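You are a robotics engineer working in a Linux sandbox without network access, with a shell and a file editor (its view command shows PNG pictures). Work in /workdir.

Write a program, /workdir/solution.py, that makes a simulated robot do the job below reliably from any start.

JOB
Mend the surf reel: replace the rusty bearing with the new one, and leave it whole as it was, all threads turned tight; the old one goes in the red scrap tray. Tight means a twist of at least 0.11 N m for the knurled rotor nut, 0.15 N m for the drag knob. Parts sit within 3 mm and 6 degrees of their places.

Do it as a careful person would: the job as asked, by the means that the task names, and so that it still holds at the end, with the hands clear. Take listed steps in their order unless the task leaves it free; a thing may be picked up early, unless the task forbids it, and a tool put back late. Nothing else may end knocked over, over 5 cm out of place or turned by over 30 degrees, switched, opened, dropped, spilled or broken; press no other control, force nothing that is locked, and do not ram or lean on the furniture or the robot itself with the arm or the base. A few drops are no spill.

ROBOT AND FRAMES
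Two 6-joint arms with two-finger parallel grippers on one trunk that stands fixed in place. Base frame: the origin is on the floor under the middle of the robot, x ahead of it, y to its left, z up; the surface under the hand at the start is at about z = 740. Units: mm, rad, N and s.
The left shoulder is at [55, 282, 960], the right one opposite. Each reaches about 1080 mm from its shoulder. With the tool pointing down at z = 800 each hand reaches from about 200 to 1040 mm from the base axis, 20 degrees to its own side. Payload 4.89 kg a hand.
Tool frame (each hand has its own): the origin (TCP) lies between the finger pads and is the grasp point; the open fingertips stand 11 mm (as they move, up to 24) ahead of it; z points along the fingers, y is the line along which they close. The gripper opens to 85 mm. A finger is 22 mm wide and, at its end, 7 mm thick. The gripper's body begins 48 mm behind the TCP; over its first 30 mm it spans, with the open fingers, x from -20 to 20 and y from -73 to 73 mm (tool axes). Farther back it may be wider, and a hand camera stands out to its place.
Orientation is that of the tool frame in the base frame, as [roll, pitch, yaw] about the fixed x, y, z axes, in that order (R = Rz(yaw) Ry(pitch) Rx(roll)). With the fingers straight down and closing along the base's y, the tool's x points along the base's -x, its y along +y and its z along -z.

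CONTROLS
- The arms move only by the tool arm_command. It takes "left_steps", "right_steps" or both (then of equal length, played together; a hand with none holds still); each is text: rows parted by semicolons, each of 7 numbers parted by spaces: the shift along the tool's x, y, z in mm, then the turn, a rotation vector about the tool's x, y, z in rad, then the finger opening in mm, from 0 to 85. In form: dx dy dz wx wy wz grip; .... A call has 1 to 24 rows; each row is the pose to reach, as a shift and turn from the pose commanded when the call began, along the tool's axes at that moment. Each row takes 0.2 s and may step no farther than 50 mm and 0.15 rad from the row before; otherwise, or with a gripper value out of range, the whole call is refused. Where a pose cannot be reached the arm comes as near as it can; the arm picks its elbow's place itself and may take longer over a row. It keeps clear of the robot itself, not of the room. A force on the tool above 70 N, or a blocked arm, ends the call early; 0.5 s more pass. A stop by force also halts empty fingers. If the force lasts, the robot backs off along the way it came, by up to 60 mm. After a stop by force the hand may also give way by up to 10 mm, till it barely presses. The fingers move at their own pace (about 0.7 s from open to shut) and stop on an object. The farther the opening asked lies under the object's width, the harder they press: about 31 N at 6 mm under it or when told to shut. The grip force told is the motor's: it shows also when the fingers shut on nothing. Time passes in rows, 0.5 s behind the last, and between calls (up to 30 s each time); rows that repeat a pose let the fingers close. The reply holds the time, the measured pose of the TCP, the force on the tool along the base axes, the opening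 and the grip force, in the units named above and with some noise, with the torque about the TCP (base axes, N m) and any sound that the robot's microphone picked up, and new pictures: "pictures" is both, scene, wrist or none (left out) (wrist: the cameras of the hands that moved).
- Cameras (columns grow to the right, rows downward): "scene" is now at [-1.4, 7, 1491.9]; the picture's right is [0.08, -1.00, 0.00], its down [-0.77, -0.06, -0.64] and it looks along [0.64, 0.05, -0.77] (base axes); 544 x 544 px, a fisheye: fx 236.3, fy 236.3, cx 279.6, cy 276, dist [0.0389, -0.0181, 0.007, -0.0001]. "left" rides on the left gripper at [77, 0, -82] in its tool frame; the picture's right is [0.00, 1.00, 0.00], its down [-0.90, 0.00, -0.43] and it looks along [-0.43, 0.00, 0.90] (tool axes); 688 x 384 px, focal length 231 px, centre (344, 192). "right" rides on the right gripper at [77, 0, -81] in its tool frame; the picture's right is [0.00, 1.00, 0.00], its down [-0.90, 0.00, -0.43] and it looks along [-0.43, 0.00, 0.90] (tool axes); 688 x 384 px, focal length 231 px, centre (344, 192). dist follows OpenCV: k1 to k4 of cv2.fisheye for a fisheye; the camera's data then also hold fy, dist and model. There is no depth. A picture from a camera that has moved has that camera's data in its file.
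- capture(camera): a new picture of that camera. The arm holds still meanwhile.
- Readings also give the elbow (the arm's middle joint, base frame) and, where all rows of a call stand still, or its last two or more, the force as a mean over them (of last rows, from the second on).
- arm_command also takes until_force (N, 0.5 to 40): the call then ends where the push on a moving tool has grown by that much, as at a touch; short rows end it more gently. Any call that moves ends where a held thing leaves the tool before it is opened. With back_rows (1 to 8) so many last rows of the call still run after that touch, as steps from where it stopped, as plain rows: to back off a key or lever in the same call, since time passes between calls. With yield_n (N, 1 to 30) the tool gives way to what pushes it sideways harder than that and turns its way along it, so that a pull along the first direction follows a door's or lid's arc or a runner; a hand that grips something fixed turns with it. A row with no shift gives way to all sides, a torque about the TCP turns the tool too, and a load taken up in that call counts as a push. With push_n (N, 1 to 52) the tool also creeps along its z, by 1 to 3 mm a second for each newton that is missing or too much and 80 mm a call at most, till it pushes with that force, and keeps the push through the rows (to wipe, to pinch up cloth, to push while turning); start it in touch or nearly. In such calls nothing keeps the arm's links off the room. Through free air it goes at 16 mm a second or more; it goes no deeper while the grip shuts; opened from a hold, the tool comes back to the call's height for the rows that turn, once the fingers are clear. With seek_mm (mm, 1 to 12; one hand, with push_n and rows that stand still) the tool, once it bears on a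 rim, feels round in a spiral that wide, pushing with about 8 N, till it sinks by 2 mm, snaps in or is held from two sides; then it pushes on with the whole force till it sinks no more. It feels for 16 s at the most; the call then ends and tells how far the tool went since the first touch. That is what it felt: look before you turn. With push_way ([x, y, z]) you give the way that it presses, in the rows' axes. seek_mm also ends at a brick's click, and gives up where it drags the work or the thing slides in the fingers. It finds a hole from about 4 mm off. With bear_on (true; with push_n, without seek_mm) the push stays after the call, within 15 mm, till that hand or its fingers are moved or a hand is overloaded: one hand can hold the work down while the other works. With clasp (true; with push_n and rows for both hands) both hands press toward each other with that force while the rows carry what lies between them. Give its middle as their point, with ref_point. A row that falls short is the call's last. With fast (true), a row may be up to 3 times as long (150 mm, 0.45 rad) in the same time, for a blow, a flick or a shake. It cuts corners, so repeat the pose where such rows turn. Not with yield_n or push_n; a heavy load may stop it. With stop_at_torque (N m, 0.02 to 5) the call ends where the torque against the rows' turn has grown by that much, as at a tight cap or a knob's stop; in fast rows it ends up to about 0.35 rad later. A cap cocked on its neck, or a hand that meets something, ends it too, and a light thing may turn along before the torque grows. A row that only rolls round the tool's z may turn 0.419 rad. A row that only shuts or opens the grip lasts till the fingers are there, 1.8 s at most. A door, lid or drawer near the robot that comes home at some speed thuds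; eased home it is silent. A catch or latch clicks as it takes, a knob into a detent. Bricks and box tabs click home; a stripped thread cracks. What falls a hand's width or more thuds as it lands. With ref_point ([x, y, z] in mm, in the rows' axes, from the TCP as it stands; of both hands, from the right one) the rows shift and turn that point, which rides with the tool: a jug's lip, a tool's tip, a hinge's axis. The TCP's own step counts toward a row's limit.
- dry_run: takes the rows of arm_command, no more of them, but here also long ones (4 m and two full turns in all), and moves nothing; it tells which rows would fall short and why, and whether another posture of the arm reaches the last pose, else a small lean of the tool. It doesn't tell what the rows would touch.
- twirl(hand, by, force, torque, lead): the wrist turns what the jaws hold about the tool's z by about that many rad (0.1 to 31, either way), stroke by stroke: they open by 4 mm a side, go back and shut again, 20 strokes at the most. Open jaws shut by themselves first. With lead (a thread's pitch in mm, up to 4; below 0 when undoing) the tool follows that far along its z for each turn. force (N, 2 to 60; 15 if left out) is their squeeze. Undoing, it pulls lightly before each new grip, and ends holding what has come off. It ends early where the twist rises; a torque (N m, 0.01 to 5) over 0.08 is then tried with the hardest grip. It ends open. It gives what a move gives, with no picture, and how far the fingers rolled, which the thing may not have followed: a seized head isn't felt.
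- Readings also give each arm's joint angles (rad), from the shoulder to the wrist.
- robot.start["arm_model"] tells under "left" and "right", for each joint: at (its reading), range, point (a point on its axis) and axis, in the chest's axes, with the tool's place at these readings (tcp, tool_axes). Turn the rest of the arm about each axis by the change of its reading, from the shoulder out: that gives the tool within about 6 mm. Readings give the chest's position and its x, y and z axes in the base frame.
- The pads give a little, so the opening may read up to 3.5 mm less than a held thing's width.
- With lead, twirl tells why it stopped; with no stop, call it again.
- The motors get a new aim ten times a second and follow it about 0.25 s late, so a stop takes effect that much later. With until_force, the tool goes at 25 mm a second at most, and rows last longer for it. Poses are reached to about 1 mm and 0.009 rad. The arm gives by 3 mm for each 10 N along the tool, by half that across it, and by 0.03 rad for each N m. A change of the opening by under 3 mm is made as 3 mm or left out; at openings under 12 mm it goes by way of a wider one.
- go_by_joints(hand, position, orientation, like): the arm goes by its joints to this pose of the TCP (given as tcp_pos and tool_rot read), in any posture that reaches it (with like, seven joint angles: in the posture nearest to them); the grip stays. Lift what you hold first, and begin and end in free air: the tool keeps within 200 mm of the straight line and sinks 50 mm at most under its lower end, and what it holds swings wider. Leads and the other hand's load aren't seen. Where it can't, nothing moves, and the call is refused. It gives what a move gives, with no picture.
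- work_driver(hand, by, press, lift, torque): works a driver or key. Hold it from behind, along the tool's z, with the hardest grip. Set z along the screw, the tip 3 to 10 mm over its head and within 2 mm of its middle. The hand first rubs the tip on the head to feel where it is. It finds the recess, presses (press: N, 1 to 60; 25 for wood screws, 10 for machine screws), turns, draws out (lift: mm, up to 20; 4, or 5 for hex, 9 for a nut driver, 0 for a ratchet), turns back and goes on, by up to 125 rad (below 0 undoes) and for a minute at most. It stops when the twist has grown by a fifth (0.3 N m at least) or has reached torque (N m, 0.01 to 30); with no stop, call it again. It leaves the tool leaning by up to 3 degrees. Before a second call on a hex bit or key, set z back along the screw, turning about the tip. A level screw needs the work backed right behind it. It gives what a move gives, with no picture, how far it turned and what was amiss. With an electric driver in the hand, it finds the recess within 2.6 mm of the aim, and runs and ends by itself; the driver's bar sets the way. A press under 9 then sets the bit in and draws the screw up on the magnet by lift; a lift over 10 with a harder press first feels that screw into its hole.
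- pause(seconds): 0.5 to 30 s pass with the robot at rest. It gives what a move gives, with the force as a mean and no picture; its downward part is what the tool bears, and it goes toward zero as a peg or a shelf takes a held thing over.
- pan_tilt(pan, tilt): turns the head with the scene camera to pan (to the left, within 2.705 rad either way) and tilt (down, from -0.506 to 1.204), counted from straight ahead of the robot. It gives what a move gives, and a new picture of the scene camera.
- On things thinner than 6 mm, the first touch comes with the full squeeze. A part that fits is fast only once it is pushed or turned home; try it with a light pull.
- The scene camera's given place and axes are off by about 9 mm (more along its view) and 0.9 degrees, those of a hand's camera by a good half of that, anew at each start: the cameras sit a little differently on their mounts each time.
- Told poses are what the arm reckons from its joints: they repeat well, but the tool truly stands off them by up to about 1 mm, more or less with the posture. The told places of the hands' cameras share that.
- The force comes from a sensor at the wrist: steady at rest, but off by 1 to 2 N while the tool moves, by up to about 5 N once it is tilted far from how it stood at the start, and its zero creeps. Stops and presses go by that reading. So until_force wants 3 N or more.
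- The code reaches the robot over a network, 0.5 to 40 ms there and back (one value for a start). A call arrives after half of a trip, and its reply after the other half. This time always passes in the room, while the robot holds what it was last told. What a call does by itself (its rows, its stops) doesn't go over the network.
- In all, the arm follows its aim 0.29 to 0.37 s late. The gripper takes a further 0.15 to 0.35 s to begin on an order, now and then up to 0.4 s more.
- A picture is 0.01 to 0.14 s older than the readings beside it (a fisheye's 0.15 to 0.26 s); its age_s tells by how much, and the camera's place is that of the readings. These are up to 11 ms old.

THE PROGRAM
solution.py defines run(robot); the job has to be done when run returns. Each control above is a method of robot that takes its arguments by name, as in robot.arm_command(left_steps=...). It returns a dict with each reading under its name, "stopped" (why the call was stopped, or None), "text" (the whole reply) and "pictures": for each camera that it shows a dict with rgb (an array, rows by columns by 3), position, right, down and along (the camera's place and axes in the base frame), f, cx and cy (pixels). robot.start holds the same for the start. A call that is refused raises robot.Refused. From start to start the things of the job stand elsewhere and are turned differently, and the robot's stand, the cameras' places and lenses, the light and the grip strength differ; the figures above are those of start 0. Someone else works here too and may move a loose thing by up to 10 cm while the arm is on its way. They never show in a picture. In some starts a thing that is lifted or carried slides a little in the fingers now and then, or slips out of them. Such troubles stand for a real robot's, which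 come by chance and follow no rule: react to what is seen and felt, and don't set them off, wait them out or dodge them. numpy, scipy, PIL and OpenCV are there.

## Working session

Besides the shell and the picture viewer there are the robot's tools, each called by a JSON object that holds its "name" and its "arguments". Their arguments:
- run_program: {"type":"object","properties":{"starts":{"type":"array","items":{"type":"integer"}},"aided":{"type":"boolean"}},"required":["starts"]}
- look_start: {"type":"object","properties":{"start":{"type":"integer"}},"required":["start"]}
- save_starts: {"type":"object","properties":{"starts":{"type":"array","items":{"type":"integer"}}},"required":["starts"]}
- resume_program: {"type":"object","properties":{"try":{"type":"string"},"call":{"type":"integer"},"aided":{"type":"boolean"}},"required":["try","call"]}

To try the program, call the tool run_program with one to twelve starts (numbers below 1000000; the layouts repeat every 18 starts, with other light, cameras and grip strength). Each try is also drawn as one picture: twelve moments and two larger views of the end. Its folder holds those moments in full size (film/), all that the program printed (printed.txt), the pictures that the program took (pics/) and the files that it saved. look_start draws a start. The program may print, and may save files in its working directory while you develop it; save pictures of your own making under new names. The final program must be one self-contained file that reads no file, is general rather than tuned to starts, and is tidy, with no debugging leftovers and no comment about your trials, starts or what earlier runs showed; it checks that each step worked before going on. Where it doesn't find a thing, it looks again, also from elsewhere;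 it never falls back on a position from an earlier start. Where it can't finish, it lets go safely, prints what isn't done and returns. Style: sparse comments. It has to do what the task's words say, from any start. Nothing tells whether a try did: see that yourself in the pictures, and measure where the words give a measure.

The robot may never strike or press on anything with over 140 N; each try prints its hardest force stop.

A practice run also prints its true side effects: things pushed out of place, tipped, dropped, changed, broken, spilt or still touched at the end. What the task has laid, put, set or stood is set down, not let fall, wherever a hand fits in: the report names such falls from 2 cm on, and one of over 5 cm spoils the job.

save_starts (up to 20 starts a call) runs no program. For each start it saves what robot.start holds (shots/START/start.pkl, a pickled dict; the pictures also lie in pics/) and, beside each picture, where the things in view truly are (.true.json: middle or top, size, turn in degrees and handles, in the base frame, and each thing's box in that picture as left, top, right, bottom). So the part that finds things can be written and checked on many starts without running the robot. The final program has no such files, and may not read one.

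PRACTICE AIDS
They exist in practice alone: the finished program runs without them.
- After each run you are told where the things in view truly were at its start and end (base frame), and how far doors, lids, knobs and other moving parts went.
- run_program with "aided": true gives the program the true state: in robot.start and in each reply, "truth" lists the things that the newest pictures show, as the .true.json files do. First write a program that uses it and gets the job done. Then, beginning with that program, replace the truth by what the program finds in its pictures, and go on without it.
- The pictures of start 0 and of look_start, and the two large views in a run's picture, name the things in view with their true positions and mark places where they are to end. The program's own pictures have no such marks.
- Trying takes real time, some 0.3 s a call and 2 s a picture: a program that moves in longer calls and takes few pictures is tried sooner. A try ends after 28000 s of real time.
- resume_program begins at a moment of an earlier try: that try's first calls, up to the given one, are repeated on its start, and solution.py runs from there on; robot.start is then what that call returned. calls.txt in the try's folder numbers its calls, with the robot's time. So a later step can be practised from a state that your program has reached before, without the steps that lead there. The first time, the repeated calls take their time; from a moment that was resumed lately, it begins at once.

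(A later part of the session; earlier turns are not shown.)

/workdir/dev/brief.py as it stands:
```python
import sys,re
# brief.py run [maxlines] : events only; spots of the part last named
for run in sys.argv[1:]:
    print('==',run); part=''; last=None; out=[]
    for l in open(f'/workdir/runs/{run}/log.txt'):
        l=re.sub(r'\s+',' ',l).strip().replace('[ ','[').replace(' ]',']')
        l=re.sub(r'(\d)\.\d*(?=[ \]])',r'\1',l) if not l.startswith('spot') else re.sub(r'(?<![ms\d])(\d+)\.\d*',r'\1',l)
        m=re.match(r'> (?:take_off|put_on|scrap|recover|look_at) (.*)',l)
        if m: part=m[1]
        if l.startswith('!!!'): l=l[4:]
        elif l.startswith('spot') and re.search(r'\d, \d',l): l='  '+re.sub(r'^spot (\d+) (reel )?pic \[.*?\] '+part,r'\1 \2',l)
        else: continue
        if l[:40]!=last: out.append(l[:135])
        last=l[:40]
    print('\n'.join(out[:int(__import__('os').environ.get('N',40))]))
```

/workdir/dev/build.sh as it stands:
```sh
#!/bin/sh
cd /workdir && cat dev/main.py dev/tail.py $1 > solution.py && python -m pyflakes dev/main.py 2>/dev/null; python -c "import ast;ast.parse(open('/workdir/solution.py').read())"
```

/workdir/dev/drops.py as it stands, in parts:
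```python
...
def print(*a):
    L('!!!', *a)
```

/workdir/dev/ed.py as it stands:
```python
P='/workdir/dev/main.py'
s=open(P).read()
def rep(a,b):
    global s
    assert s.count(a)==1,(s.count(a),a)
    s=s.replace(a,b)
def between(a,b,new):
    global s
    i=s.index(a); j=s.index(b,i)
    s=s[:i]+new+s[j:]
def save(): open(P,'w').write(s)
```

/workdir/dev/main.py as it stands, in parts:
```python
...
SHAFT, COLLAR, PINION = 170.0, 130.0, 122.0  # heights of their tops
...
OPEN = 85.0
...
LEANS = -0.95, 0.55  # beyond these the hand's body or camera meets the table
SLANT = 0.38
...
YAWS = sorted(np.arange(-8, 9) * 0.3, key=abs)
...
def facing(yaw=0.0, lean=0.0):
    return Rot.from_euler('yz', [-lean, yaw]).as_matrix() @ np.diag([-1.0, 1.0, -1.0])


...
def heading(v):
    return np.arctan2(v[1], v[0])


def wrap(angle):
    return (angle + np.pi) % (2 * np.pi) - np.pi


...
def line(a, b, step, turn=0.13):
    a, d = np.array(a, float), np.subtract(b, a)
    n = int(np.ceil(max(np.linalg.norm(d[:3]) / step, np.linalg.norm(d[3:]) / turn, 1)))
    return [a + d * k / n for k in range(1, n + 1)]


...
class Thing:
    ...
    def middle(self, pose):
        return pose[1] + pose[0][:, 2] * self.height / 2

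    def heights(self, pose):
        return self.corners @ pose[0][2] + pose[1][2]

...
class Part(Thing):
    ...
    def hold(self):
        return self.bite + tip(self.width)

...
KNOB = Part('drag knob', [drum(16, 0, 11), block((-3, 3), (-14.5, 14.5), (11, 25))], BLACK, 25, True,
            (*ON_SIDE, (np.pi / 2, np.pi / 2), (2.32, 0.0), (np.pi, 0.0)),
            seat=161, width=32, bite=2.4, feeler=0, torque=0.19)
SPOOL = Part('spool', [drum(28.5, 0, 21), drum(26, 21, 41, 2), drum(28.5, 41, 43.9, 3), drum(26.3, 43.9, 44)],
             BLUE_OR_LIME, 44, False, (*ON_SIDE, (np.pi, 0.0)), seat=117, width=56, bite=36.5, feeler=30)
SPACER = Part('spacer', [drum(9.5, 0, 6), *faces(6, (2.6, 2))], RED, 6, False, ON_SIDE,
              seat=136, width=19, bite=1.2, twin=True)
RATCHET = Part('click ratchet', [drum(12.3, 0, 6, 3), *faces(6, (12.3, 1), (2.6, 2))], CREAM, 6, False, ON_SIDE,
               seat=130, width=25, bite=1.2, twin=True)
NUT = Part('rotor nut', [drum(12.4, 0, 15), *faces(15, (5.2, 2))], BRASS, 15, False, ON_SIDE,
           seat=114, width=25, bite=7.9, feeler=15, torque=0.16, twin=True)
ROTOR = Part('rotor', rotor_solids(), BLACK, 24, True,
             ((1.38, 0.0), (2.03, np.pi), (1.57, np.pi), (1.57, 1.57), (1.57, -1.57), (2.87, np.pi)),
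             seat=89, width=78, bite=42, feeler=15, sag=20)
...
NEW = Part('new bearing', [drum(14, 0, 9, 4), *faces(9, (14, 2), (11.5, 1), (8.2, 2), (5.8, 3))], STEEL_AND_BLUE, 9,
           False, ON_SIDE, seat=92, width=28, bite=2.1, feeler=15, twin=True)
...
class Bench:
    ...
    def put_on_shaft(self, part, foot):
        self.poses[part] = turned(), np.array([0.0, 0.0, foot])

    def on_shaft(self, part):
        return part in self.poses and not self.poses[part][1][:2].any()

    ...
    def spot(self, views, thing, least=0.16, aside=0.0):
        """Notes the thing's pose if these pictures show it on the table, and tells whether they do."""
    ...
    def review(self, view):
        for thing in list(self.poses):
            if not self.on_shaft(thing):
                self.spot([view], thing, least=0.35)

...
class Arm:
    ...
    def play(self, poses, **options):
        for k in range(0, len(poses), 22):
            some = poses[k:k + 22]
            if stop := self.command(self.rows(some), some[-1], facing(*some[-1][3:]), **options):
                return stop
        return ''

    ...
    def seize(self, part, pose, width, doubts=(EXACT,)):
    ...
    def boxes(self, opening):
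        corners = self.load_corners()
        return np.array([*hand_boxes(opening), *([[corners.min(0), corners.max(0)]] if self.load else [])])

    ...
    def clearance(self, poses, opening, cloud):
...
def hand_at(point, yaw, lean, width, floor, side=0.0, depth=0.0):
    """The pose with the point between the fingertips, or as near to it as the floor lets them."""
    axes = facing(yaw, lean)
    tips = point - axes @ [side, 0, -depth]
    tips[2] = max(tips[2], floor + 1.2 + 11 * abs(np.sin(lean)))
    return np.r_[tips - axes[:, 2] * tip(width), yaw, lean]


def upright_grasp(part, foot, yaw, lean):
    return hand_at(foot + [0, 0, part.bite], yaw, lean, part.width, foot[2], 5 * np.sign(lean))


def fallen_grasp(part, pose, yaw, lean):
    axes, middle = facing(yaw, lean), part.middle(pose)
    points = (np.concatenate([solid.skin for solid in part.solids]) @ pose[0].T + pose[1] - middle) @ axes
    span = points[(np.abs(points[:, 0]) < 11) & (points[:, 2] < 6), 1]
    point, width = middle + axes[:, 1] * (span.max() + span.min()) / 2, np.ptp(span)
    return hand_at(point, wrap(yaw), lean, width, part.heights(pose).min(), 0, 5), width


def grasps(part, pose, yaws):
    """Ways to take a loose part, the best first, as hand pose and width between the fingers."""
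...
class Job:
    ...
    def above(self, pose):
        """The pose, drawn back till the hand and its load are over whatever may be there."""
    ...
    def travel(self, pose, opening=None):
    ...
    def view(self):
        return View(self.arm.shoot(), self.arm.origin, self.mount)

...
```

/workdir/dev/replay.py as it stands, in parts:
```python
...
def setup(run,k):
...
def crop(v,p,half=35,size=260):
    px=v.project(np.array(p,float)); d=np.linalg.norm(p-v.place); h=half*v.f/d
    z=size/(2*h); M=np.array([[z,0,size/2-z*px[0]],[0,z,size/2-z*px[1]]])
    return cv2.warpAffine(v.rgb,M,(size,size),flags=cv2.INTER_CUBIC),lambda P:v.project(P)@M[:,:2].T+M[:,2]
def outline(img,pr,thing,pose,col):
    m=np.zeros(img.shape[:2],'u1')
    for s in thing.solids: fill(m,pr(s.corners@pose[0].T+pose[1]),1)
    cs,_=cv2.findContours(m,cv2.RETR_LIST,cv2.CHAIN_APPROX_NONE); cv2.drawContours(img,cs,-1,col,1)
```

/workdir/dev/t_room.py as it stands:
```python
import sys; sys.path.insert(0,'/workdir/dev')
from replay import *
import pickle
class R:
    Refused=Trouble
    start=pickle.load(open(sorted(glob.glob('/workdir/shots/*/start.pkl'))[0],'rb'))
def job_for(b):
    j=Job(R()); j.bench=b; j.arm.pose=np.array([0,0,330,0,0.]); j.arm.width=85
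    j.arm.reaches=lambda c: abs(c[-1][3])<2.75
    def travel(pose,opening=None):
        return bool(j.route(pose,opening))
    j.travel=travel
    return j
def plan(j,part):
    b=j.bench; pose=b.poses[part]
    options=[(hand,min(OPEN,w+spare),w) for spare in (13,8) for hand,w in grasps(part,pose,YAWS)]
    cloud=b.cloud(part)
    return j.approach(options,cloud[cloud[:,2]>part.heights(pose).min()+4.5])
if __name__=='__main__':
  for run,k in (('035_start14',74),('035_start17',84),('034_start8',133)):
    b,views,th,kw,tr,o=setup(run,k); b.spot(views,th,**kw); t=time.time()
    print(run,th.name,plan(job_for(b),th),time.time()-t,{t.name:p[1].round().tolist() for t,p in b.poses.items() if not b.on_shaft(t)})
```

```bash
cd /workdir && cat > /tmp/e.py <<'EOF'
import sys; sys.path.insert(0,'/workdir/dev')
import ed
ed.rep('''        self.fits = fits
        fits = [(match * share, pose) for pose, match, share in fits if match * share > least and share > 0.5]
        if fits:
            self.poses[thing] = max(fits, key=lambda fit: fit[0])[1]
        return bool(fits)
''','''        self.fits = fits
        fits = [(match * share, self.odds(thing, pose), pose) for pose, match, share in fits if share > 0.5]
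        score, odds, pose = max(fits, key=lambda fit: fit[0] * fit[1], default=(0, 0, None))
        if found := odds > 0 and score > least:
            self.poses[thing] = pose
        return found

    def odds(self, thing, pose):
        """A thing is likeliest where it was last seen, and is not moved far at a time."""
        moved = np.linalg.norm(pose[1][:2] - self.poses.get(thing, pose)[1][:2])
        return 1.0 if moved < 20 else 0.5 if moved < 140 else 0.0
''')
ed.rep('''    def review(self, view):
        for thing in list(self.poses):
            if not self.on_shaft(thing):
                self.spot([view], thing, least=0.35)
''','''    def review(self, view, *missing):
        """Updates the loose things, the new bearing last, as anything bright passes for steel."""
        for thing in sorted(dict.fromkeys([*self.poses, *missing]), key=lambda thing: thing is NEW):
            if not self.on_shaft(thing):
                self.spot([view], thing, least=0.35)
''')
ed.rep('''self.travel(np.array([-20, 0, 330, 0, 0.0]), OPEN):
            bench.review(self.view())''','''self.travel(np.array([-20, 0, 330, 0, 0.0]), OPEN):
            bench.review(self.view(), part)''')
ed.rep('''                bench.review(view)
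                if bench.spot([view], thing, aside=aside) and''','''                bench.review(view, thing)
                if bench.spot([view], thing, aside=aside) and''')
ed.save()
EOF
python /tmp/e.py && grep -n "spot [0-9]* " runs/037_start14/log.txt | sed -n 1,12p | cut -c1-260; N=20 python dev/brief.py 037_start14
```

```text
16:   spot 0 pic [1] scrap tray True ([  8.51 194.69] yaw 144 tilt 0 m0.77 s1.00) TRUE [  6.75 192.36] yaw -36.0 tilt 0 foot [ 0. 24.]
17:   spot 1 pic [1] new bearing True ([50.21 90.87] yaw 0 tilt 0 m0.51 s1.00) TRUE [49.75 90.36] yaw 87.0 tilt 0 foot [0. 9.]
135:   spot 2 pic [11] scrap tray True ([  9.62 195.53] yaw 144 tilt 0 m0.70 s1.00) TRUE [  6.75 192.36] yaw -36.0 tilt 0 foot [ 0. 24.]
136:   spot 3 pic [11] new bearing True ([51.03 90.89] yaw 0 tilt 0 m0.43 s1.00) ([ 105.13 -191.89] yaw 0 tilt 0 m0.59 s1.00) ([  60.09 -107.42] yaw 0 tilt 0 m0.10 s0.45) TRUE [49.75 90.36] yaw 87.0 tilt 0 foot [0. 9.]
137:   spot 4 pic [11] drag knob True ([  47.92 -118.68] yaw 133 tilt 0 m0.51 s1.00) TRUE [  45.75 -118.64] yaw 29.0 tilt 0 foot [ 0. 25.]
138:   spot 5 pic [11] spool True ([ -13.14 -194.4 ] yaw 0 tilt 0 m0.42 s1.00) TRUE [ -15.25 -194.64] yaw -89.0 tilt 0 foot [ 0. 44.]
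139:   spot 6 pic [11] spacer True ([ -29.22 -103.54] yaw 0 tilt 0 m0.81 s1.00) TRUE [ -30.25 -103.64] yaw -122.0 tilt 0 foot [0. 6.]
144:   spot 7 pic [12] scrap tray True ([  9.16 194.97] yaw 144 tilt 0 m0.65 s0.98) TRUE [  6.75 192.36] yaw -36.0 tilt 0 foot [ 0. 24.]
145:   spot 8 pic [12] new bearing True ([50.77 91.01] yaw 0 tilt 0 m0.51 s0.44) ([ 105.81 -193.92] yaw 0 tilt 0 m0.58 s1.00) ([  -3.84 -229.32] yaw 0 tilt 0 m0.11 s0.40) TRUE [49.75 90.36] yaw 87.0 tilt 0 foot [0. 9.]
146:   spot 9 pic [12] drag knob True ([  47.63 -118.21] yaw 124 tilt 0 m0.52 s1.00) TRUE [  45.75 -118.64] yaw 29.0 tilt 0 foot [ 0. 25.]
147:   spot 10 pic [12] spool True ([ -13.97 -194.15] yaw 0 tilt 0 m0.47 s1.00) TRUE [ -15.25 -194.64] yaw -89.0 tilt 0 foot [ 0. 44.]
148:   spot 11 pic [12] spacer True ([ -29.57 -103.28] yaw 0 tilt 0 m0.78 s1.00) TRUE [ -30.25 -103.64] yaw -122.0 tilt 0 foot [0. 6.]
== 037_start14
DROP 1 call 121 at [75 -139] foot 182 -> TRUE [105 -194] yaw 145 tilt 180 foot [0 6]
click ratchet: it slipped out of the fingers
  25  False TRUE [105 -194] yaw 145 tilt 180 foot [0 6]
  86  False TRUE [105 -194] yaw 145 tilt 180 foot [0 6]
click ratchet: the click ratchet is nowhere in sight
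  205  False TRUE [105 -194] yaw 145 tilt 180 foot [0 6]
click ratchet: the click ratchet is nowhere in sight
  384  True ([106 -194] yaw 0 tilt 0 m0.66 s1.00) TRUE [105 -194] yaw 145 tilt 180 foot [0 6]
  385  True ([106 -194] yaw 0 tilt 0 m0.66 s1.00) TRUE [105 -194] yaw 145 tilt 180 foot [0 6]
DROP 2 call 751 at [107 -194] foot 56 -> TRUE [107 -226] yaw -113 tilt 0 foot [0 6]
click ratchet: it slipped out of the fingers
  409  False TRUE [107 -226] yaw -113 tilt 0 foot [0 6]
click ratchet: the click ratchet is nowhere in sight
  541  False TRUE [107 -226] yaw -113 tilt 0 foot [0 6]
  560  False ([206 -711] yaw 0 tilt 0 m0.11 s1.00) TRUE [107 -226] yaw -113 tilt 0 foot [0 6]
click ratchet: the click ratchet is nowhere in sight
  721  False TRUE [107 -226] yaw -113 tilt 0 foot [0 6]
click ratchet: the click ratchet is nowhere in sight
  769  False TRUE [107 -226] yaw -113 tilt 0 foot [0 6]
  812  True ([108 -226] yaw 0 tilt 0 m0.66 s1.00) TRUE [107 -226] yaw -113 tilt 0 foot [0 6]
```

```bash
cd /workdir && N=24 python dev/brief.py 037_start12 037_start2; N=60 python dev/brief.py 037_start5; N=50 python dev/brief.py 037_start10
```

```text
== 037_start12
DROP 1 call 173 at [0 0] foot 182 -> TRUE [-0 -0] yaw 45 tilt 0 foot [120 135]
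rotor nut: it slipped out of the fingers
  2  True ([45 -269] yaw 0 tilt 0 m0.61 s1.00) TRUE [44 -269] yaw 28 tilt 0 foot [0 15]
DROP 2 call 224 at [46 -269] foot 119 -> TRUE [43 -268] yaw 24 tilt 0 foot [0 15]
rotor nut: it slipped out of the fingers
  16  True ([44 -268] yaw 0 tilt 0 m0.60 s1.00) TRUE [43 -268] yaw 24 tilt 0 foot [0 15]
DROP 3 call 269 at [28 -168] foot 182 -> TRUE [26 -167] yaw 7 tilt 0 foot [0 15]
rotor nut: it slipped out of the fingers
  30  True ([26 -167] yaw 0 tilt 0 m0.48 s0.92) TRUE [26 -167] yaw 7 tilt 0 foot [0 15]
DROP 4 call 418 at [28 -169] foot 182 -> TRUE [-36 -79] yaw 39 tilt 90 foot [-3 28]
rotor nut: it slipped out of the fingers
  44  True ([-35 -80] yaw -56 tilt 90 m0.61 s0.75) TRUE [-36 -79] yaw 39 tilt 90 foot [-3 28]
  45  True ([-35 -80] yaw 124 tilt 90 m0.62 s0.75) TRUE [-36 -79] yaw 39 tilt 90 foot [-3 28]
DROP 5 call 476 at [-30 -105] foot 43 -> TRUE [-62 -76] yaw 38 tilt 180 foot [0 15]
rotor nut: it slipped out of the fingers
  66  True ([-61 -75] yaw 0 tilt 0 m0.63 s1.00) TRUE [-62 -76] yaw 38 tilt 180 foot [0 15]
DROP 6 call 525 at [-21 -25] foot 182 -> TRUE [2 -34] yaw -113 tilt 90 foot [-4 30]
rotor nut: it slipped out of the fingers
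  80  True ([4 -32] yaw -26 tilt 90 m0.60 s0.93) TRUE [2 -34] yaw -113 tilt 90 foot [-4 30]
rotor nut: the fingers did not get round it
  88  True ([4 -32] yaw -24 tilt 90 m0.60 s0.93) TRUE [2 -34] yaw -113 tilt 90 foot [-4 30]
rotor nut: the fingers did not get round it
  96  True ([4 -33] yaw 156 tilt 90 m0.60 s0.93) TRUE [2 -34] yaw -113 tilt 90 foot [-4 30]
rotor nut: the fingers did not get round it
== 037_start2
DROP 1 call 175 at [6 -34] foot 182 -> TRUE [8 -15] yaw -31 tilt 136 foot [110 145]
rotor nut: it slipped out of the fingers
rotor nut: the fingers did not close on it
rotor nut: the fingers did not get round it
== 037_start5
click ratchet: it slipped out of the fingers
DROP 1 call 197 at [-0 -0] foot 159 -> TRUE [8 -0] yaw -86 tilt 0 foot [89 163]
rotor: it slipped out of the fingers
  2  True ([150 -254] yaw 4 tilt 0 m0.41 s0.96) TRUE [158 -254] yaw -86 tilt 0 foot [0 74]
DROP 2 call 244 at [100 -170] foot 194 -> TRUE [62 -155] yaw 35 tilt 116 foot [-22 73]
rotor: it slipped out of the fingers
  18  True ([47 -133] yaw -55 tilt 115 m0.44 s0.97) TRUE [62 -155] yaw 35 tilt 116 foot [-22 73]
rotor: the fingers did not close on it
  27  True ([41 -142] yaw -59 tilt 99 m0.39 s0.95) TRUE [53 -165] yaw 27 tilt 102 foot [-20 81]
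  28  True ([58 -104] yaw 10 tilt 100 m0.39 s0.85) TRUE [84 -103] yaw 98 tilt 102 foot [-20 81]
  29  True ([58 -103] yaw 9 tilt 101 m0.44 s0.82) TRUE [84 -103] yaw 98 tilt 102 foot [-20 81]
DROP 3 call 350 at [59 -104] foot 57 -> TRUE [106 -86] yaw 86 tilt 116 foot [-22 73]
rotor: it slipped out of the fingers
  45  True ([81 -82] yaw -4 tilt 116 m0.37 s0.83) TRUE [106 -86] yaw 86 tilt 116 foot [-22 73]
rotor: the fingers did not close on it
  54  True ([79 -95] yaw -16 tilt 90 m0.35 s0.83) TRUE [102 -105] yaw 75 tilt 90 foot [-10 77]
  55  True ([67 -102] yaw 10 tilt 89 m0.40 s0.83) TRUE [92 -101] yaw 101 tilt 90 foot [-10 77]
  56  True ([67 -102] yaw 11 tilt 89 m0.38 s0.85) TRUE [92 -101] yaw 101 tilt 90 foot [-10 77]
rotor: the fingers did not get round it
  65  True ([67 -102] yaw 10 tilt 89 m0.38 s0.84) TRUE [92 -101] yaw 101 tilt 90 foot [-10 77]
rotor: the fingers did not close on it
  74  True ([68 -99] yaw 9 tilt 89 m0.38 s0.84) TRUE [92 -99] yaw 100 tilt 90 foot [-10 77]
rotor: it slipped out of the fingers
== 037_start10
DROP 1 call 189 at [90 105] foot 135 -> TRUE [100 106] yaw -90 tilt 0 foot [0 74]
rotor: it slipped out of the fingers
  17  True ([93 103] yaw 3 tilt 0 m0.33 s0.84) TRUE [100 106] yaw -90 tilt 0 foot [0 74]
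  18  True ([92 103] yaw 2 tilt 0 m0.32 s0.84) TRUE [100 106] yaw -90 tilt 0 foot [0 74]
DROP 2 call 247 at [93 104] foot 106 -> TRUE [98 104] yaw -68 tilt 0 foot [0 74]
rotor: it slipped out of the fingers
  34  True ([91 99] yaw 22 tilt 0 m0.32 s0.82) TRUE [98 104] yaw -68 tilt 0 foot [0 74]
DROP 3 call 289 at [91 99] foot 136 -> TRUE [19 70] yaw -43 tilt 90 foot [-10 77]
rotor: it slipped out of the fingers
  58  True ([37 84] yaw -134 tilt 91 m0.27 s0.72) TRUE [19 70] yaw -43 tilt 90 foot [-10 77]
rotor: the fingers did not get round it
  67  True ([38 83] yaw -135 tilt 90 m0.24 s0.72) TRUE [19 70] yaw -43 tilt 90 foot [-10 77]
rotor: the fingers did not get round it
  76  False TRUE [19 70] yaw -43 tilt 90 foot [-10 77]
  93  True ([38 84] yaw -136 tilt 90 m0.25 s0.72) TRUE [19 70] yaw -43 tilt 90 foot [-10 77]
rotor: it slipped out of the fingers
  109  True ([119 -278] yaw 137 tilt 89 m0.42 s1.00) TRUE [103 -256] yaw -133 tilt 90 foot [-16 83]
  110  True ([-70 -301] yaw 0 tilt 0 m0.43 s0.93) TRUE [-62 -299] yaw -90 tilt 0 foot [0 74]
DROP 4 call 483 at [-0 0] foot 194 -> TRUE [8 1] yaw -92 tilt 0 foot [89 163]
rotor: it slipped out of the fingers
  111  True ([91 103] yaw 1 tilt 0 m0.33 s0.85) TRUE [98 105] yaw -90 tilt 0 foot [0 74]
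DROP 5 call 527 at [46 52] foot 194 -> TRUE [90 143] yaw -77 tilt 77 foot [-26 75]
rotor: it slipped out of the fingers
rotor: the rotor is nowhere in sight
  254  False ([65 128] yaw 16 tilt 77 m0.16 s0.90) TRUE [90 143] yaw -77 tilt 77 foot [-26 75]
rotor: the rotor is nowhere in sight
  430  True ([64 132] yaw 11 tilt 79 m0.19 s0.89) TRUE [90 143] yaw -77 tilt 77 foot [-26 75]
DROP 6 call 743 at [63 133] foot 104 -> TRUE [68 73] yaw 104 tilt 112 foot [-21 77]
rotor: it slipped out of the fingers
  454  True ([43 64] yaw 11 tilt 110 m0.45 s0.71) TRUE [68 73] yaw 104 tilt 112 foot [-21 77]
rotor: the fingers did not get round it
  463  True ([42 66] yaw 9 tilt 110 m0.44 s0.72) TRUE [68 73] yaw 104 tilt 112 foot [-21 77]
rotor: the fingers did not get round it
  472  True ([43 65] yaw 11 tilt 110 m0.46 s0.71) TRUE [68 73] yaw 104 tilt 112 foot [-21 77]
rotor: the fingers did not get round it
```

```bash
cd /workdir && cat > /tmp/t.py <<'EOF'
import sys; sys.path.insert(0,'/workdir/dev')
from t_room import *
import main
ims=[]
for run,k in (('037_start5',18),('037_start5',29),('037_start5',45),('037_start5',56),('037_start10',58),('037_start10',109),('037_start10',254),('037_start10',454)):
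    b,views,th,kw,tr,o=setup(run,k); r=b.spot(views,th,**kw)
    if not r: b.poses[th]=b.fits[0][0]
    pose=b.poses[th]; j=job_for(b)
    f=plan(j,th)
    ang=Rot.from_matrix(pose[0]).as_euler('ZYZ')
    print(run,k,'pose',np.degrees(ang).round(),pose[1].round(),'grasp',f and (f[0][:3].round(),np.degrees(f[0][3:]).round(),round(f[1]),round(f[2])))
    print('   first',[(np.degrees(h[3:]).round().tolist(),round(w)) for h,w in grasps(th,pose,YAWS)[:8]])
    row=[]
    for v in views[:2]:
        img,pr=crop(v,th.middle(pose)+pose[0][:,2]*20,70,220); outline(img,pr,th,pose,(255,0,255)); row.append(img)
    ims.append(np.hstack(row))
cv2.imwrite('/tmp/m.png',np.vstack([np.hstack(ims[i:i+2]) for i in range(0,8,2)])[...,::-1])
EOF
python /tmp/t.py
```

```text
037_start5 18 pose [-55. 115. 178.] [  41. -124.   34.] grasp (array([  46., -144.,   38.]), array([-10.,   0.]), 85, 77)
   first [([125.0, 23.0], 78), ([125.0, 11.0], 78), ([-55.0, -46.0], 78), ([125.0, 0.0], 78), ([-55.0, -29.0], 78), ([-55.0, 0.0], 78), ([125.0, -29.0], 78), ([-55.0, 23.0], 78)]
037_start5 29 pose [   9.  101. -164.] [  47. -105.   30.] grasp (array([  59., -104.,   36.]), array([9., 0.]), 85, 79)
   first [([-171.0, 23.0], 79), ([-171.0, 11.0], 79), ([9.0, -46.0], 79), ([-171.0, 0.0], 79), ([9.0, -29.0], 79), ([9.0, 0.0], 79), ([-171.0, -29.0], 79), ([9.0, 23.0], 79)]
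037_start5 45 pose [  -4.  116. -179.] [ 71. -82.  34.] grasp (array([ 87., -90.,  39.]), array([41.,  0.]), 85, 72)
   first [([176.0, 23.0], 78), ([176.0, 11.0], 78), ([-4.0, -46.0], 78), ([176.0, 0.0], 78), ([-4.0, -29.0], 78), ([-4.0, 0.0], 78), ([176.0, -29.0], 78), ([-4.0, 23.0], 78)]
037_start5 56 pose [  11.   89. -163.] [  56. -105.   26.] grasp (array([  68., -103.,   35.]), array([11.,  0.]), 85, 79)
   first [([-169.0, 23.0], 79), ([-169.0, 11.0], 79), ([11.0, -46.0], 79), ([-169.0, 0.0], 79), ([11.0, -29.0], 79), ([11.0, 0.0], 79), ([-169.0, -29.0], 79), ([11.0, 23.0], 79)]
037_start10 58 pose [-134.   91. -164.] [46. 93. 26.] grasp None
   first [([46.0, 23.0], 79), ([46.0, 11.0], 79), ([-134.0, -46.0], 79), ([46.0, 0.0], 79), ([-134.0, -29.0], 79), ([-134.0, 0.0], 79), ([46.0, -29.0], 79), ([-134.0, 23.0], 79)]
037_start10 109 pose [ 137.   89. -149.] [ 128. -286.   26.] grasp (array([ 112., -278.,   38.]), array([-43.,  23.]), 78, 65)
   first [([-43.0, 23.0], 65), ([-43.0, 11.0], 63), ([137.0, -46.0], 68), ([-43.0, 0.0], 63), ([137.0, -29.0], 65), ([137.0, 0.0], 63), ([-43.0, -29.0], 65), ([137.0, 23.0], 65)]
037_start10 254 pose [16. 77. 17.] [ 54. 126.  25.] grasp (array([ 63., 128.,  47.]), array([106.,   0.]), 44, 31)
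   first [([-164.0, 23.0], 79), ([-164.0, 11.0], 79), ([16.0, -46.0], 79), ([-164.0, 0.0], 79), ([16.0, -29.0], 79), ([16.0, 0.0], 79), ([-164.0, -29.0], 79), ([16.0, 23.0], 79)]
037_start10 454 pose [ 11. 110. 175.] [32. 63. 33.] grasp None
   first [([-169.0, 23.0], 79), ([-169.0, 11.0], 79), ([11.0, -46.0], 79), ([-169.0, 0.0], 79), ([11.0, -29.0], 79), ([11.0, 0.0], 79), ([-169.0, -29.0], 79), ([11.0, 23.0], 79)]
```

View /tmp/m.png

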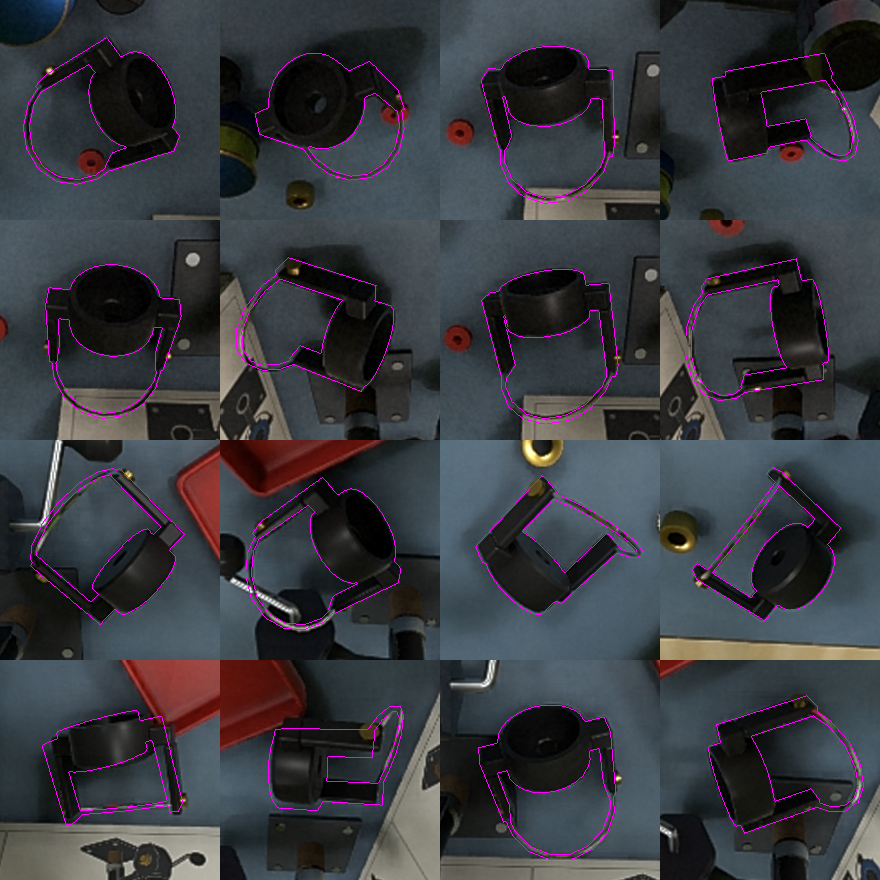

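```bash
cd /workdir && grep -h -A6 "> pick rotor$" runs/03[4-7]*/log.txt | grep -E " g0 " | cut -c1-150 | head; echo; for r in runs/03[4-7]*; do awk -v r=$r '/> pick rotor$/{f=1} /> bring|> recover/{f=0} f && / g0 /{print r, $0}' $r/log.txt; done | cut -c1-170 | head -20; python - <<'EOF'
import sys; sys.path.insert(0,'/workdir/dev')
from t_room import *
import main
b,views,th,kw,tr,o=setup('037_start12',112); b.spot(views,th,**kw); j=job_for(b); pose=b.poses[th]
print(pose, {t.name:p[1].round().tolist() for t,p in b.poses.items() if not b.on_shaft(t)})
cloud=b.cloud(th); cloud=cloud[cloud[:,2]>4.5]
res=[]
for hand,w in grasps(th,pose,YAWS):
    e=j.above(hand); way=line(e,hand,12)+[e+[0,0,up,0,0] for up in range(0,100,12)]
    res.append((round(j.arm.clearance(way,w+8,cloud),1),round(j.arm.clearance([hand],w+8,cloud),1),np.degrees(hand[3:]).round().tolist(),round(w)))
print(sorted(res)[::-1][:8]); print(sorted(res,key=lambda r:-r[1])[:8])
EOF
```

```text
runs/036_start201      #492 t979 n2 g0  [  0.34   0.42 229.02] j0.27 F [-0.4, -0.04, -0.96] T0.01 w 0.0  
runs/036_start201      #493 t982 n10 g0 {'until_force': 4} [ -0.16   0.02 210.52] j0.27 F [-0.2, -0.1, 0.4] T0.02 w 0.0 TOUCH 
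runs/036_start201      #494 t983 n3 g0  [ -0.06  -0.18 223.12] j0.26 F [-0.4, 0.0, -0.9] T0.01 w 0.0  
runs/036_start201    #495 t984 n5 g0  [ -0.46   0.02 299.72] j0.26 F [-0.3, -0.3, -0.8] T0.01 w 0.0  
runs/036_start203      #486 t953 n2 g0  [ -0.01  -0.07 228.32] j0.29 F [-0.31, 0.42, -0.51] T0.01 w 0.0  
runs/036_start203      #487 t956 n10 g0 {'until_force': 4} [  0.19  -0.17 210.32] j0.29 F [0.1, 0.5, 0.6] T0.00 w 0.0 TOUCH 
runs/036_start203      #488 t957 n3 g0  [ -0.11   0.03 222.92] j0.29 F [-0.5, -0.1, -0.3] T0.01 w 0.0  
runs/036_start203    #489 t958 n5 g0  [ -0.31  -0.37 299.82] j0.29 F [-0.5, 0.6, -0.2] T0.00 w 0.0  
runs/036_start204      #483 t956 n2 g0  [ -0.36   0.   228.82] j0.31 F [-1.55, -0.51, -0.53] T-0.01 w 0.0  
runs/036_start204      #484 t958 n10 g0 {'until_force': 4} [  0.04   0.2  210.22] j0.31 F [-1.6, -0.8, 0.9] T0.01 w 0.0 TOUCH 
runs/036_start204      #485 t959 n3 g0  [ -0.16   0.1  222.42] j0.31 F [-1.2, -0.3, -0.6] T-0.02 w 0.0  
runs/036_start204    #486 t961 n5 g0  [ -0.16   0.2  299.92] j0.32 F [-1.3, -0.3, -0.9] T-0.01 w 0.0  
runs/036_start206      #580 t1131 n2 g0  [ -0.29   0.2  228.42] j0.45 F [0.45, 0.01, -0.01] T0.00 w 0.0  
runs/036_start206      #581 t1133 n10 g0 {'until_force': 4} [ -0.49  -0.1  210.42] j0.46 F [0.5, -0.1, 1.5] T0.01 w 0.0 TOUCH 
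runs/036_start206      #582 t1134 n3 g0  [ -0.19  -0.1  222.72] j0.46 F [0.0, 0.1, 0.1] T0.00 w 0.0  
runs/036_start206    #583 t1136 n5 g0  [ -0.09   0.3  299.62] j0.46 F [0.5, 0.0, 0.4] T-0.01 w 0.0  
runs/036_start207      #489 t963 n2 g0  [ -0.05  -0.3  228.12] j0.39 F [0.04, 0.29, 0.4] T-0.02 w 0.0  
runs/036_start207      #490 t966 n10 g0 {'until_force': 4} [ -0.05  -0.1  210.52] j0.40 F [0.0, 0.2, 1.1] T0.00 w 0.0 TOUCH 
runs/036_start207      #491 t967 n3 g0  [  0.15  -0.2  222.82] j0.40 F [-0.4, 0.3, 0.0] T-0.02 w 0.0  
runs/036_start207    #492 t968 n5 g0  [  0.05  -0.3  300.32] j0.40 F [0.3, 0.1, 0.0] T-0.01 w 0.0  
(array([[ 0.  ,  0.54,  0.84],
       [-0.  ,  0.84, -0.54],
       [-1.  ,  0.  ,  0.  ]]), array([ -1.83, -28.89,  12.4 ])) {'scrap tray': [-99.0, 264.0, 0.0], 'new bearing': [-54.0, 109.0, 0.0], 'drag knob': [46.0, -120.0, 0.0], 'spool': [-14.0, -194.0, 0.0], 'spacer': [119.0, -180.0, 0.0], 'click ratchet': [-29.0, -106.0, 0.0], 'rotor nut': [-2.0, -29.0, 12.0]}
[(np.float64(0.0), np.float64(0.0), [170.0, 32.0], 29), (np.float64(0.0), np.float64(0.0), [170.0, 23.0], 29), (np.float64(0.0), np.float64(0.0), [170.0, 0.0], 29), (np.float64(0.0), np.float64(0.0), [170.0, -23.0], 29), (np.float64(0.0), np.float64(0.0), [170.0, -54.0], 29), (np.float64(0.0), np.float64(0.0), [147.0, 23.0], 25), (np.float64(0.0), np.float64(0.0), [147.0, 23.0], 25), (np.float64(0.0), np.float64(0.0), [147.0, 11.0], 25)]
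[(np.float64(0.0), np.float64(0.0), [147.0, 23.0], 25), (np.float64(0.0), np.float64(0.0), [-33.0, 23.0], 25), (np.float64(0.0), np.float64(0.0), [147.0, 11.0], 25), (np.float64(0.0), np.float64(0.0), [-33.0, 11.0], 25), (np.float64(0.0), np.float64(0.0), [-33.0, -46.0], 25), (np.float64(0.0), np.float64(0.0), [147.0, -46.0], 25), (np.float64(0.0), np.float64(0.0), [147.0, 0.0], 25), (np.float64(0.0), np.float64(0.0), [-33.0, 0.0], 25)]
```

```bash
cd /workdir && python - <<'EOF'
import sys; sys.path.insert(0,'/workdir/dev')
from t_room import *
import main
b,views,th,kw,tr,o=setup('037_start12',112); b.spot(views,th,**kw); j=job_for(b); pose=b.poses[th]
cloud=b.cloud(th); cloud=cloud[cloud[:,2]>4.5]
for hand,w in grasps(th,pose,YAWS):
    if abs(abs(np.degrees(hand[3]))-90)<40 and hand[4]*np.sin(hand[3])>0.3:
        low,high=j.arm.boxes(w+8).transpose(1,0,2)[:,:,None]
        pts=(cloud-hand[:3])@facing(*hand[3:])
        d=np.sqrt((np.maximum(np.maximum(low-pts,pts-high),0)**2).sum(2))
        print(np.degrees(hand[3:]).round(),round(w),hand[:3].round(),d.min(1).round(0),cloud[d.min(0).argmin()].round())
EOF
```

```text
[57. 23.] 15 [  0. -39.  30.] [ 0.  0.  0.  9. 11. 14.  0.  0.  0. 77.] [-29. -22.  54.]
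[57. 32.] 15 [ -1. -42.  29.] [ 0.  0.  0.  9. 13. 20.  9.  0.  9. 86.] [-29. -22.  58.]
[-123.  -23.] 15 [  0. -39.  30.] [ 9. 11. 14.  0.  0.  0.  0.  0.  0. 77.] [-29. -22.  54.]
[-123.  -54.] 15 [ -4. -46.  24.] [ 9. 17. 15.  0.  0. 13. 20.  8. 17. 56.] [-17. -22.  24.]
[-100.  -23.] 23 [  3. -40.  30.] [ 5.  7. 10.  0.  0.  2.  5.  0.  0. 78.] [-21. -22.  24.]
[-100.  -54.] 23 [  2. -48.  24.] [ 4. 14. 12.  0.  6. 24. 12.  0. 15. 48.] [-14. -22.  20.]
[80. 23.] 23 [  3. -40.  30.] [ 0.  0.  2.  5.  7. 10.  5.  0.  0. 78.] [-21. -22.  24.]
[80. 32.] 23 [  3. -43.  29.] [ 0.  1.  9.  5.  8. 17. 16.  0. 12. 87.] [-14. -22.  20.]
[-55. -23.] 29 [  9. -39.  30.] [ 0.  0.  0. 13. 16. 15.  0.  0.  0. 70.] [ 29. -22.  20.]
[-55. -54.] 29 [ 13. -46.  24.] [ 0.  0.  9. 13. 21. 14. 19.  4. 15. 36.] [ 29. -22.  20.]
[125.  23.] 29 [  9. -39.  30.] [13. 16. 15.  0.  0.  0.  0.  0.  0. 70.] [ 29. -22.  20.]
[125.  32.] 29 [ 10. -41.  28.] [13. 17. 20.  0.  0.  0.  6.  0. 13. 53.] [ 29. -22.  20.]
[-78. -23.] 28 [  6. -40.  30.] [ 0.  0.  3.  6.  8. 11.  6.  0.  0. 75.] [ 21. -22.  20.]
[-78. -54.] 28 [  8. -48.  24.] [ 0.  6. 25.  5. 15. 16. 22.  7. 12. 50.] [ 21. -22.  20.]
[102.  23.] 28 [  6. -40.  30.] [ 6.  8. 11.  0.  0.  3.  6.  0.  0. 75.] [ 21. -22.  20.]
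[102.  32.] 28 [  7. -43.  29.] [ 6. 10. 17.  0.  1. 10. 18.  0. 13. 87.] [ 21. -22.  20.]
```

```bash
cd /workdir && for p in "spacer" "rotor" "rotor nut" "new bearing" "drag knob"; do echo $p; for r in runs/036*; do awk -v p="> pick $p\$" '$0 ~ p {f=1; n=0} /> bring|> recover|> slide/{f=0} f && / n2 g/{l=$0} f && /TRUE|^ *=/{ } /> slide_on|> bring/{if(l){print l; l=""}}' $r/log.txt; done | awk '{for(i=1;i<=NF;i++) if($i=="w") printf "%s/%s ", $4, $(i+1)}'; echo; done
```

```text
spacer
g8/18.7 g8/17.9 g8/18.0 g8/18.9 g8/18.8 g8/18.9 g8/18.6 g8/17.7 g8/18.8 g8/18.7 g8/18.7 g8/17.6 
rotor
g67/78.3 g67/78.0 g67/78.0 g67/78.4 g67/78.4 g67/78.1 g67/77.9 g67/78.0 g67/78.0 g67/78.5 g67/77.9 g67/78.5 
rotor nut
g14/24.0 g14/24.8 g14/24.3 g14/24.3 g14/24.4 g14/24.0 g14/24.3 g9/24.4 g14/24.9 g14/24.8 g14/24.1 g14/24.5 g14/24.8 
new bearing
g17/27.5 g17/28.1 g17/27.9 g17/27.5 g17/27.7 g17/26.9 g17/28.1 g17/27.5 g17/27.6 g17/28.1 g17/27.5 g17/26.8 
drag knob
g21/30.8 g21/31.5 g21/30.9 g21/30.7 g21/31.1 g21/31.7 g21/31.5 g21/30.7 g21/31.2 g21/31.0 g21/30.8 g21/31.7 
```

```bash
cd /workdir && cat > /tmp/e.py <<'EOF'
import sys; sys.path.insert(0,'/workdir/dev')
import ed
ed.between('def fallen_grasp(', '# ---------------------------------------------------------------- the job', '''def fallen_grasp(part, pose, yaw, lean, depth=5):
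    axes, middle = facing(yaw, lean), part.middle(pose)
    points = (np.concatenate([solid.skin for solid in part.solids]) @ pose[0].T + pose[1] - middle) @ axes
    span = points[(np.abs(points[:, 0]) < 11) & (points[:, 2] < 6), 1]
    point, width = middle + axes[:, 1] * (span.max() + span.min()) / 2, np.ptp(span)
    return hand_at(point, wrap(yaw), lean, width, part.heights(pose).min(), 0, depth), width


def rotor_arm_grasps(pose, holds):
    """Ways to take the rotor by one arm, where the wide open hand has no room or too little play."""
    points = sorted((pose[1] + pose[0] @ [0, side, ROTOR.bite] for side in (36.5, -36.5)), key=lambda p: -p[2])
    width = 7 + 7 * abs(pose[0][2, 1])
    return [(hand_at(point, wrap(yaw), lean, width, 0, 0, 5), width) for yaw, lean in holds for point in points]


def grasps(part, pose, yaws):
    """Ways to take a loose part, the best first, as hand pose and width between the fingers."""
    turn, foot = pose
    if turn[2, 2] > 0.95:
        if part is ROTOR:
            yaws = wrap(heading(turn[:, 0]) + np.array([0, np.pi]))
        holds = [(yaw, lean) for lean in (0, SLANT, -SLANT, -2 * SLANT, *LEANS) for yaw in yaws]
        found = [(upright_grasp(part, foot, *hold), part.width) for hold in holds]
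        return found[:6] + rotor_arm_grasps(pose, holds[:6]) if part is ROTOR else found
    ways = yaws if turn[2, 2] < -0.98 else (heading(turn[:, 2]) + np.array([0, np.pi]))[:1 + part.twin]
    # Leaning the other way then stands the part up. The holds that follow only serve to move it.
    holds = (np.pi, 0.4), (np.pi, 0.2), (0, -0.8), (np.pi, 0), (0, -0.5), (0, 0), (np.pi, -0.5), (0, 0.4)
    holds = [(way + turn, lean) for turn, lean in holds for way in ways]
    found = [fallen_grasp(part, pose, *hold) for hold in holds]
    if part is ROTOR and turn[2, 2] > -0.7:
        found = rotor_arm_grasps(pose, [hold for hold in holds if hold[1] > -0.8]) + found
    for depth, turn in product((5, -3), (4, -4, 3, -3, 5, -5, 1, -1, 7, -7, 2, -2, 6, -6)) if len(ways) < 3 else ():
        found += [fallen_grasp(part, pose, ways[0] + turn * np.pi / 8, lean, depth) for lean in (0, -0.4, 0.4, *LEANS)]
    return [(hand, width) for hand, width in found if width < OPEN - 5]


''')
ed.rep('''        self.barred, self.fallen, self.perched = [], set(), None
''','''        self.barred, self.fallen, self.perched, self.searches = [], set(), None, 0
''')
ed.rep('''        """Looks whether the part lies askew on top of the reel, and else feels for it on the shaft."""
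        bench, middle, missed, self.perched = self.bench, None, self.perched is part, None
        bench.put_on_shaft(part, SHAFT)
        if part in (KNOB, SPOOL) and not missed:
''','''        """Feels for the part on the shaft; every other time it first looks whether it lies askew on the reel."""
        bench, middle, self.perched = self.bench, None, None
        bench.put_on_shaft(part, SHAFT)
        self.searches += 1
        if part in ((KNOB, SPOOL) if self.searches % 2 else (SPACER, RATCHET, NUT)):
''')
ed.rep('''        self.perched = None
        del bench.poses[part]
''','''        self.perched, self.searches = None, 0
        del bench.poses[part]
''')
ed.rep('''        arm.seize(part, pose, part.width)

    def regrip''','''        arm.seize(part, pose, part.width)
        self.searches = 0

    def regrip''')
ed.save()
EOF
python /tmp/e.py && cat > /tmp/t.py <<'EOF'
import sys; sys.path.insert(0,'/workdir/dev')
from t_room import *
import main
for run,k in (('037_start5',18),('037_start5',29),('037_start5',45),('037_start5',56),('037_start10',58),('037_start10',109),('037_start10',254),('037_start10',454),('037_start12',112)):
    b,views,th,kw,tr,o=setup(run,k); r=b.spot(views,th,**kw)
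    if not r: b.poses[th]=b.fits[0][0]
    pose=b.poses[th]; j=job_for(b); t=time.time()
    f=plan(j,th)
    ang=Rot.from_matrix(pose[0]).as_euler('ZYZ')
    print(run,k,r,'pose',np.degrees(ang).round(),pose[1].round(),'grasp',f and (f[0][:3].round(),np.degrees(f[0][3:]).round(),round(f[1]),round(f[2])),round(time.time()-t,1))
EOF
python /tmp/t.py
```

```text
037_start5 18 True pose [-55. 115. 178.] [  41. -124.   34.] grasp (array([  97., -141.,   33.]), array([125.,  23.]), 20, 7) 0.4
037_start5 29 True pose [   9.  101. -164.] [  47. -105.   30.] grasp (array([  59., -104.,   36.]), array([9., 0.]), 85, 79) 3.2
037_start5 45 True pose [  -4.  116. -179.] [ 71. -82.  34.] grasp (array([ 106., -121.,   35.]), array([-4.,  0.]), 20, 7) 0.9
037_start5 56 True pose [  11.   89. -163.] [  56. -105.   26.] grasp (array([  68., -103.,   35.]), array([11.,  0.]), 85, 79) 2.8
037_start10 58 True pose [-134.   91. -164.] [46. 93. 26.] grasp None 8.8
037_start10 109 True pose [ 137.   89. -149.] [ 128. -286.   26.] grasp (array([  71., -276.,   63.]), array([-43.,  23.]), 24, 11) 0.3
037_start10 254 False pose [16. 77. 17.] [ 54. 126.  25.] grasp (array([ 81., 170.,  65.]), array([16.,  0.]), 22, 9) 1.7
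037_start10 454 True pose [ 11. 110. 175.] [32. 63. 33.] grasp (array([ 63., 106.,  34.]), array([11.,  0.]), 21, 8) 1.2
037_start12 112 True pose [-33.  90.  -0.] [ -2. -29.  12.] grasp (array([  9., -54.,  28.]), array([-78., -54.]), 41, 28) 26.0
```

```bash
cd /workdir && cat > /tmp/e.py <<'EOF'
import sys; sys.path.insert(0,'/workdir/dev')
import ed
ed.rep('''    holds = [(way + turn, lean) for turn, lean in holds for way in ways]
''','''    holds = [(way + angle, lean) for angle, lean in holds for way in ways]
''')
ed.rep('''    for depth, turn in product((5, -3), (4, -4, 3, -3, 5, -5, 1, -1, 7, -7, 2, -2, 6, -6)) if len(ways) < 3 else ():
        found += [fallen_grasp(part, pose, ways[0] + turn * np.pi / 8, lean, depth) for lean in (0, -0.4, 0.4, *LEANS)]
''','''    if len(ways) < 3:
        across = ways[0] + np.array([4, -4, 3, -3, 5, -5, 1, -1, 7, -7, 2, -2, 6, -6]) * np.pi / 8
        found += [fallen_grasp(part, pose, yaw, lean, depth)
                  for depth, yaw, lean in product((5, -3), across, (0, -0.4, 0.4, *LEANS))]
''')
ed.save()
EOF
python /tmp/e.py && sed -i 's/^_CHOICE = .*/_CHOICE = SPACER, RATCHET, NUT, ROTOR, ROTOR, ROTOR, ROTOR, NUT/' dev/drops.py && sh dev/build.sh dev/drops.py
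```

```text
(no output)
```

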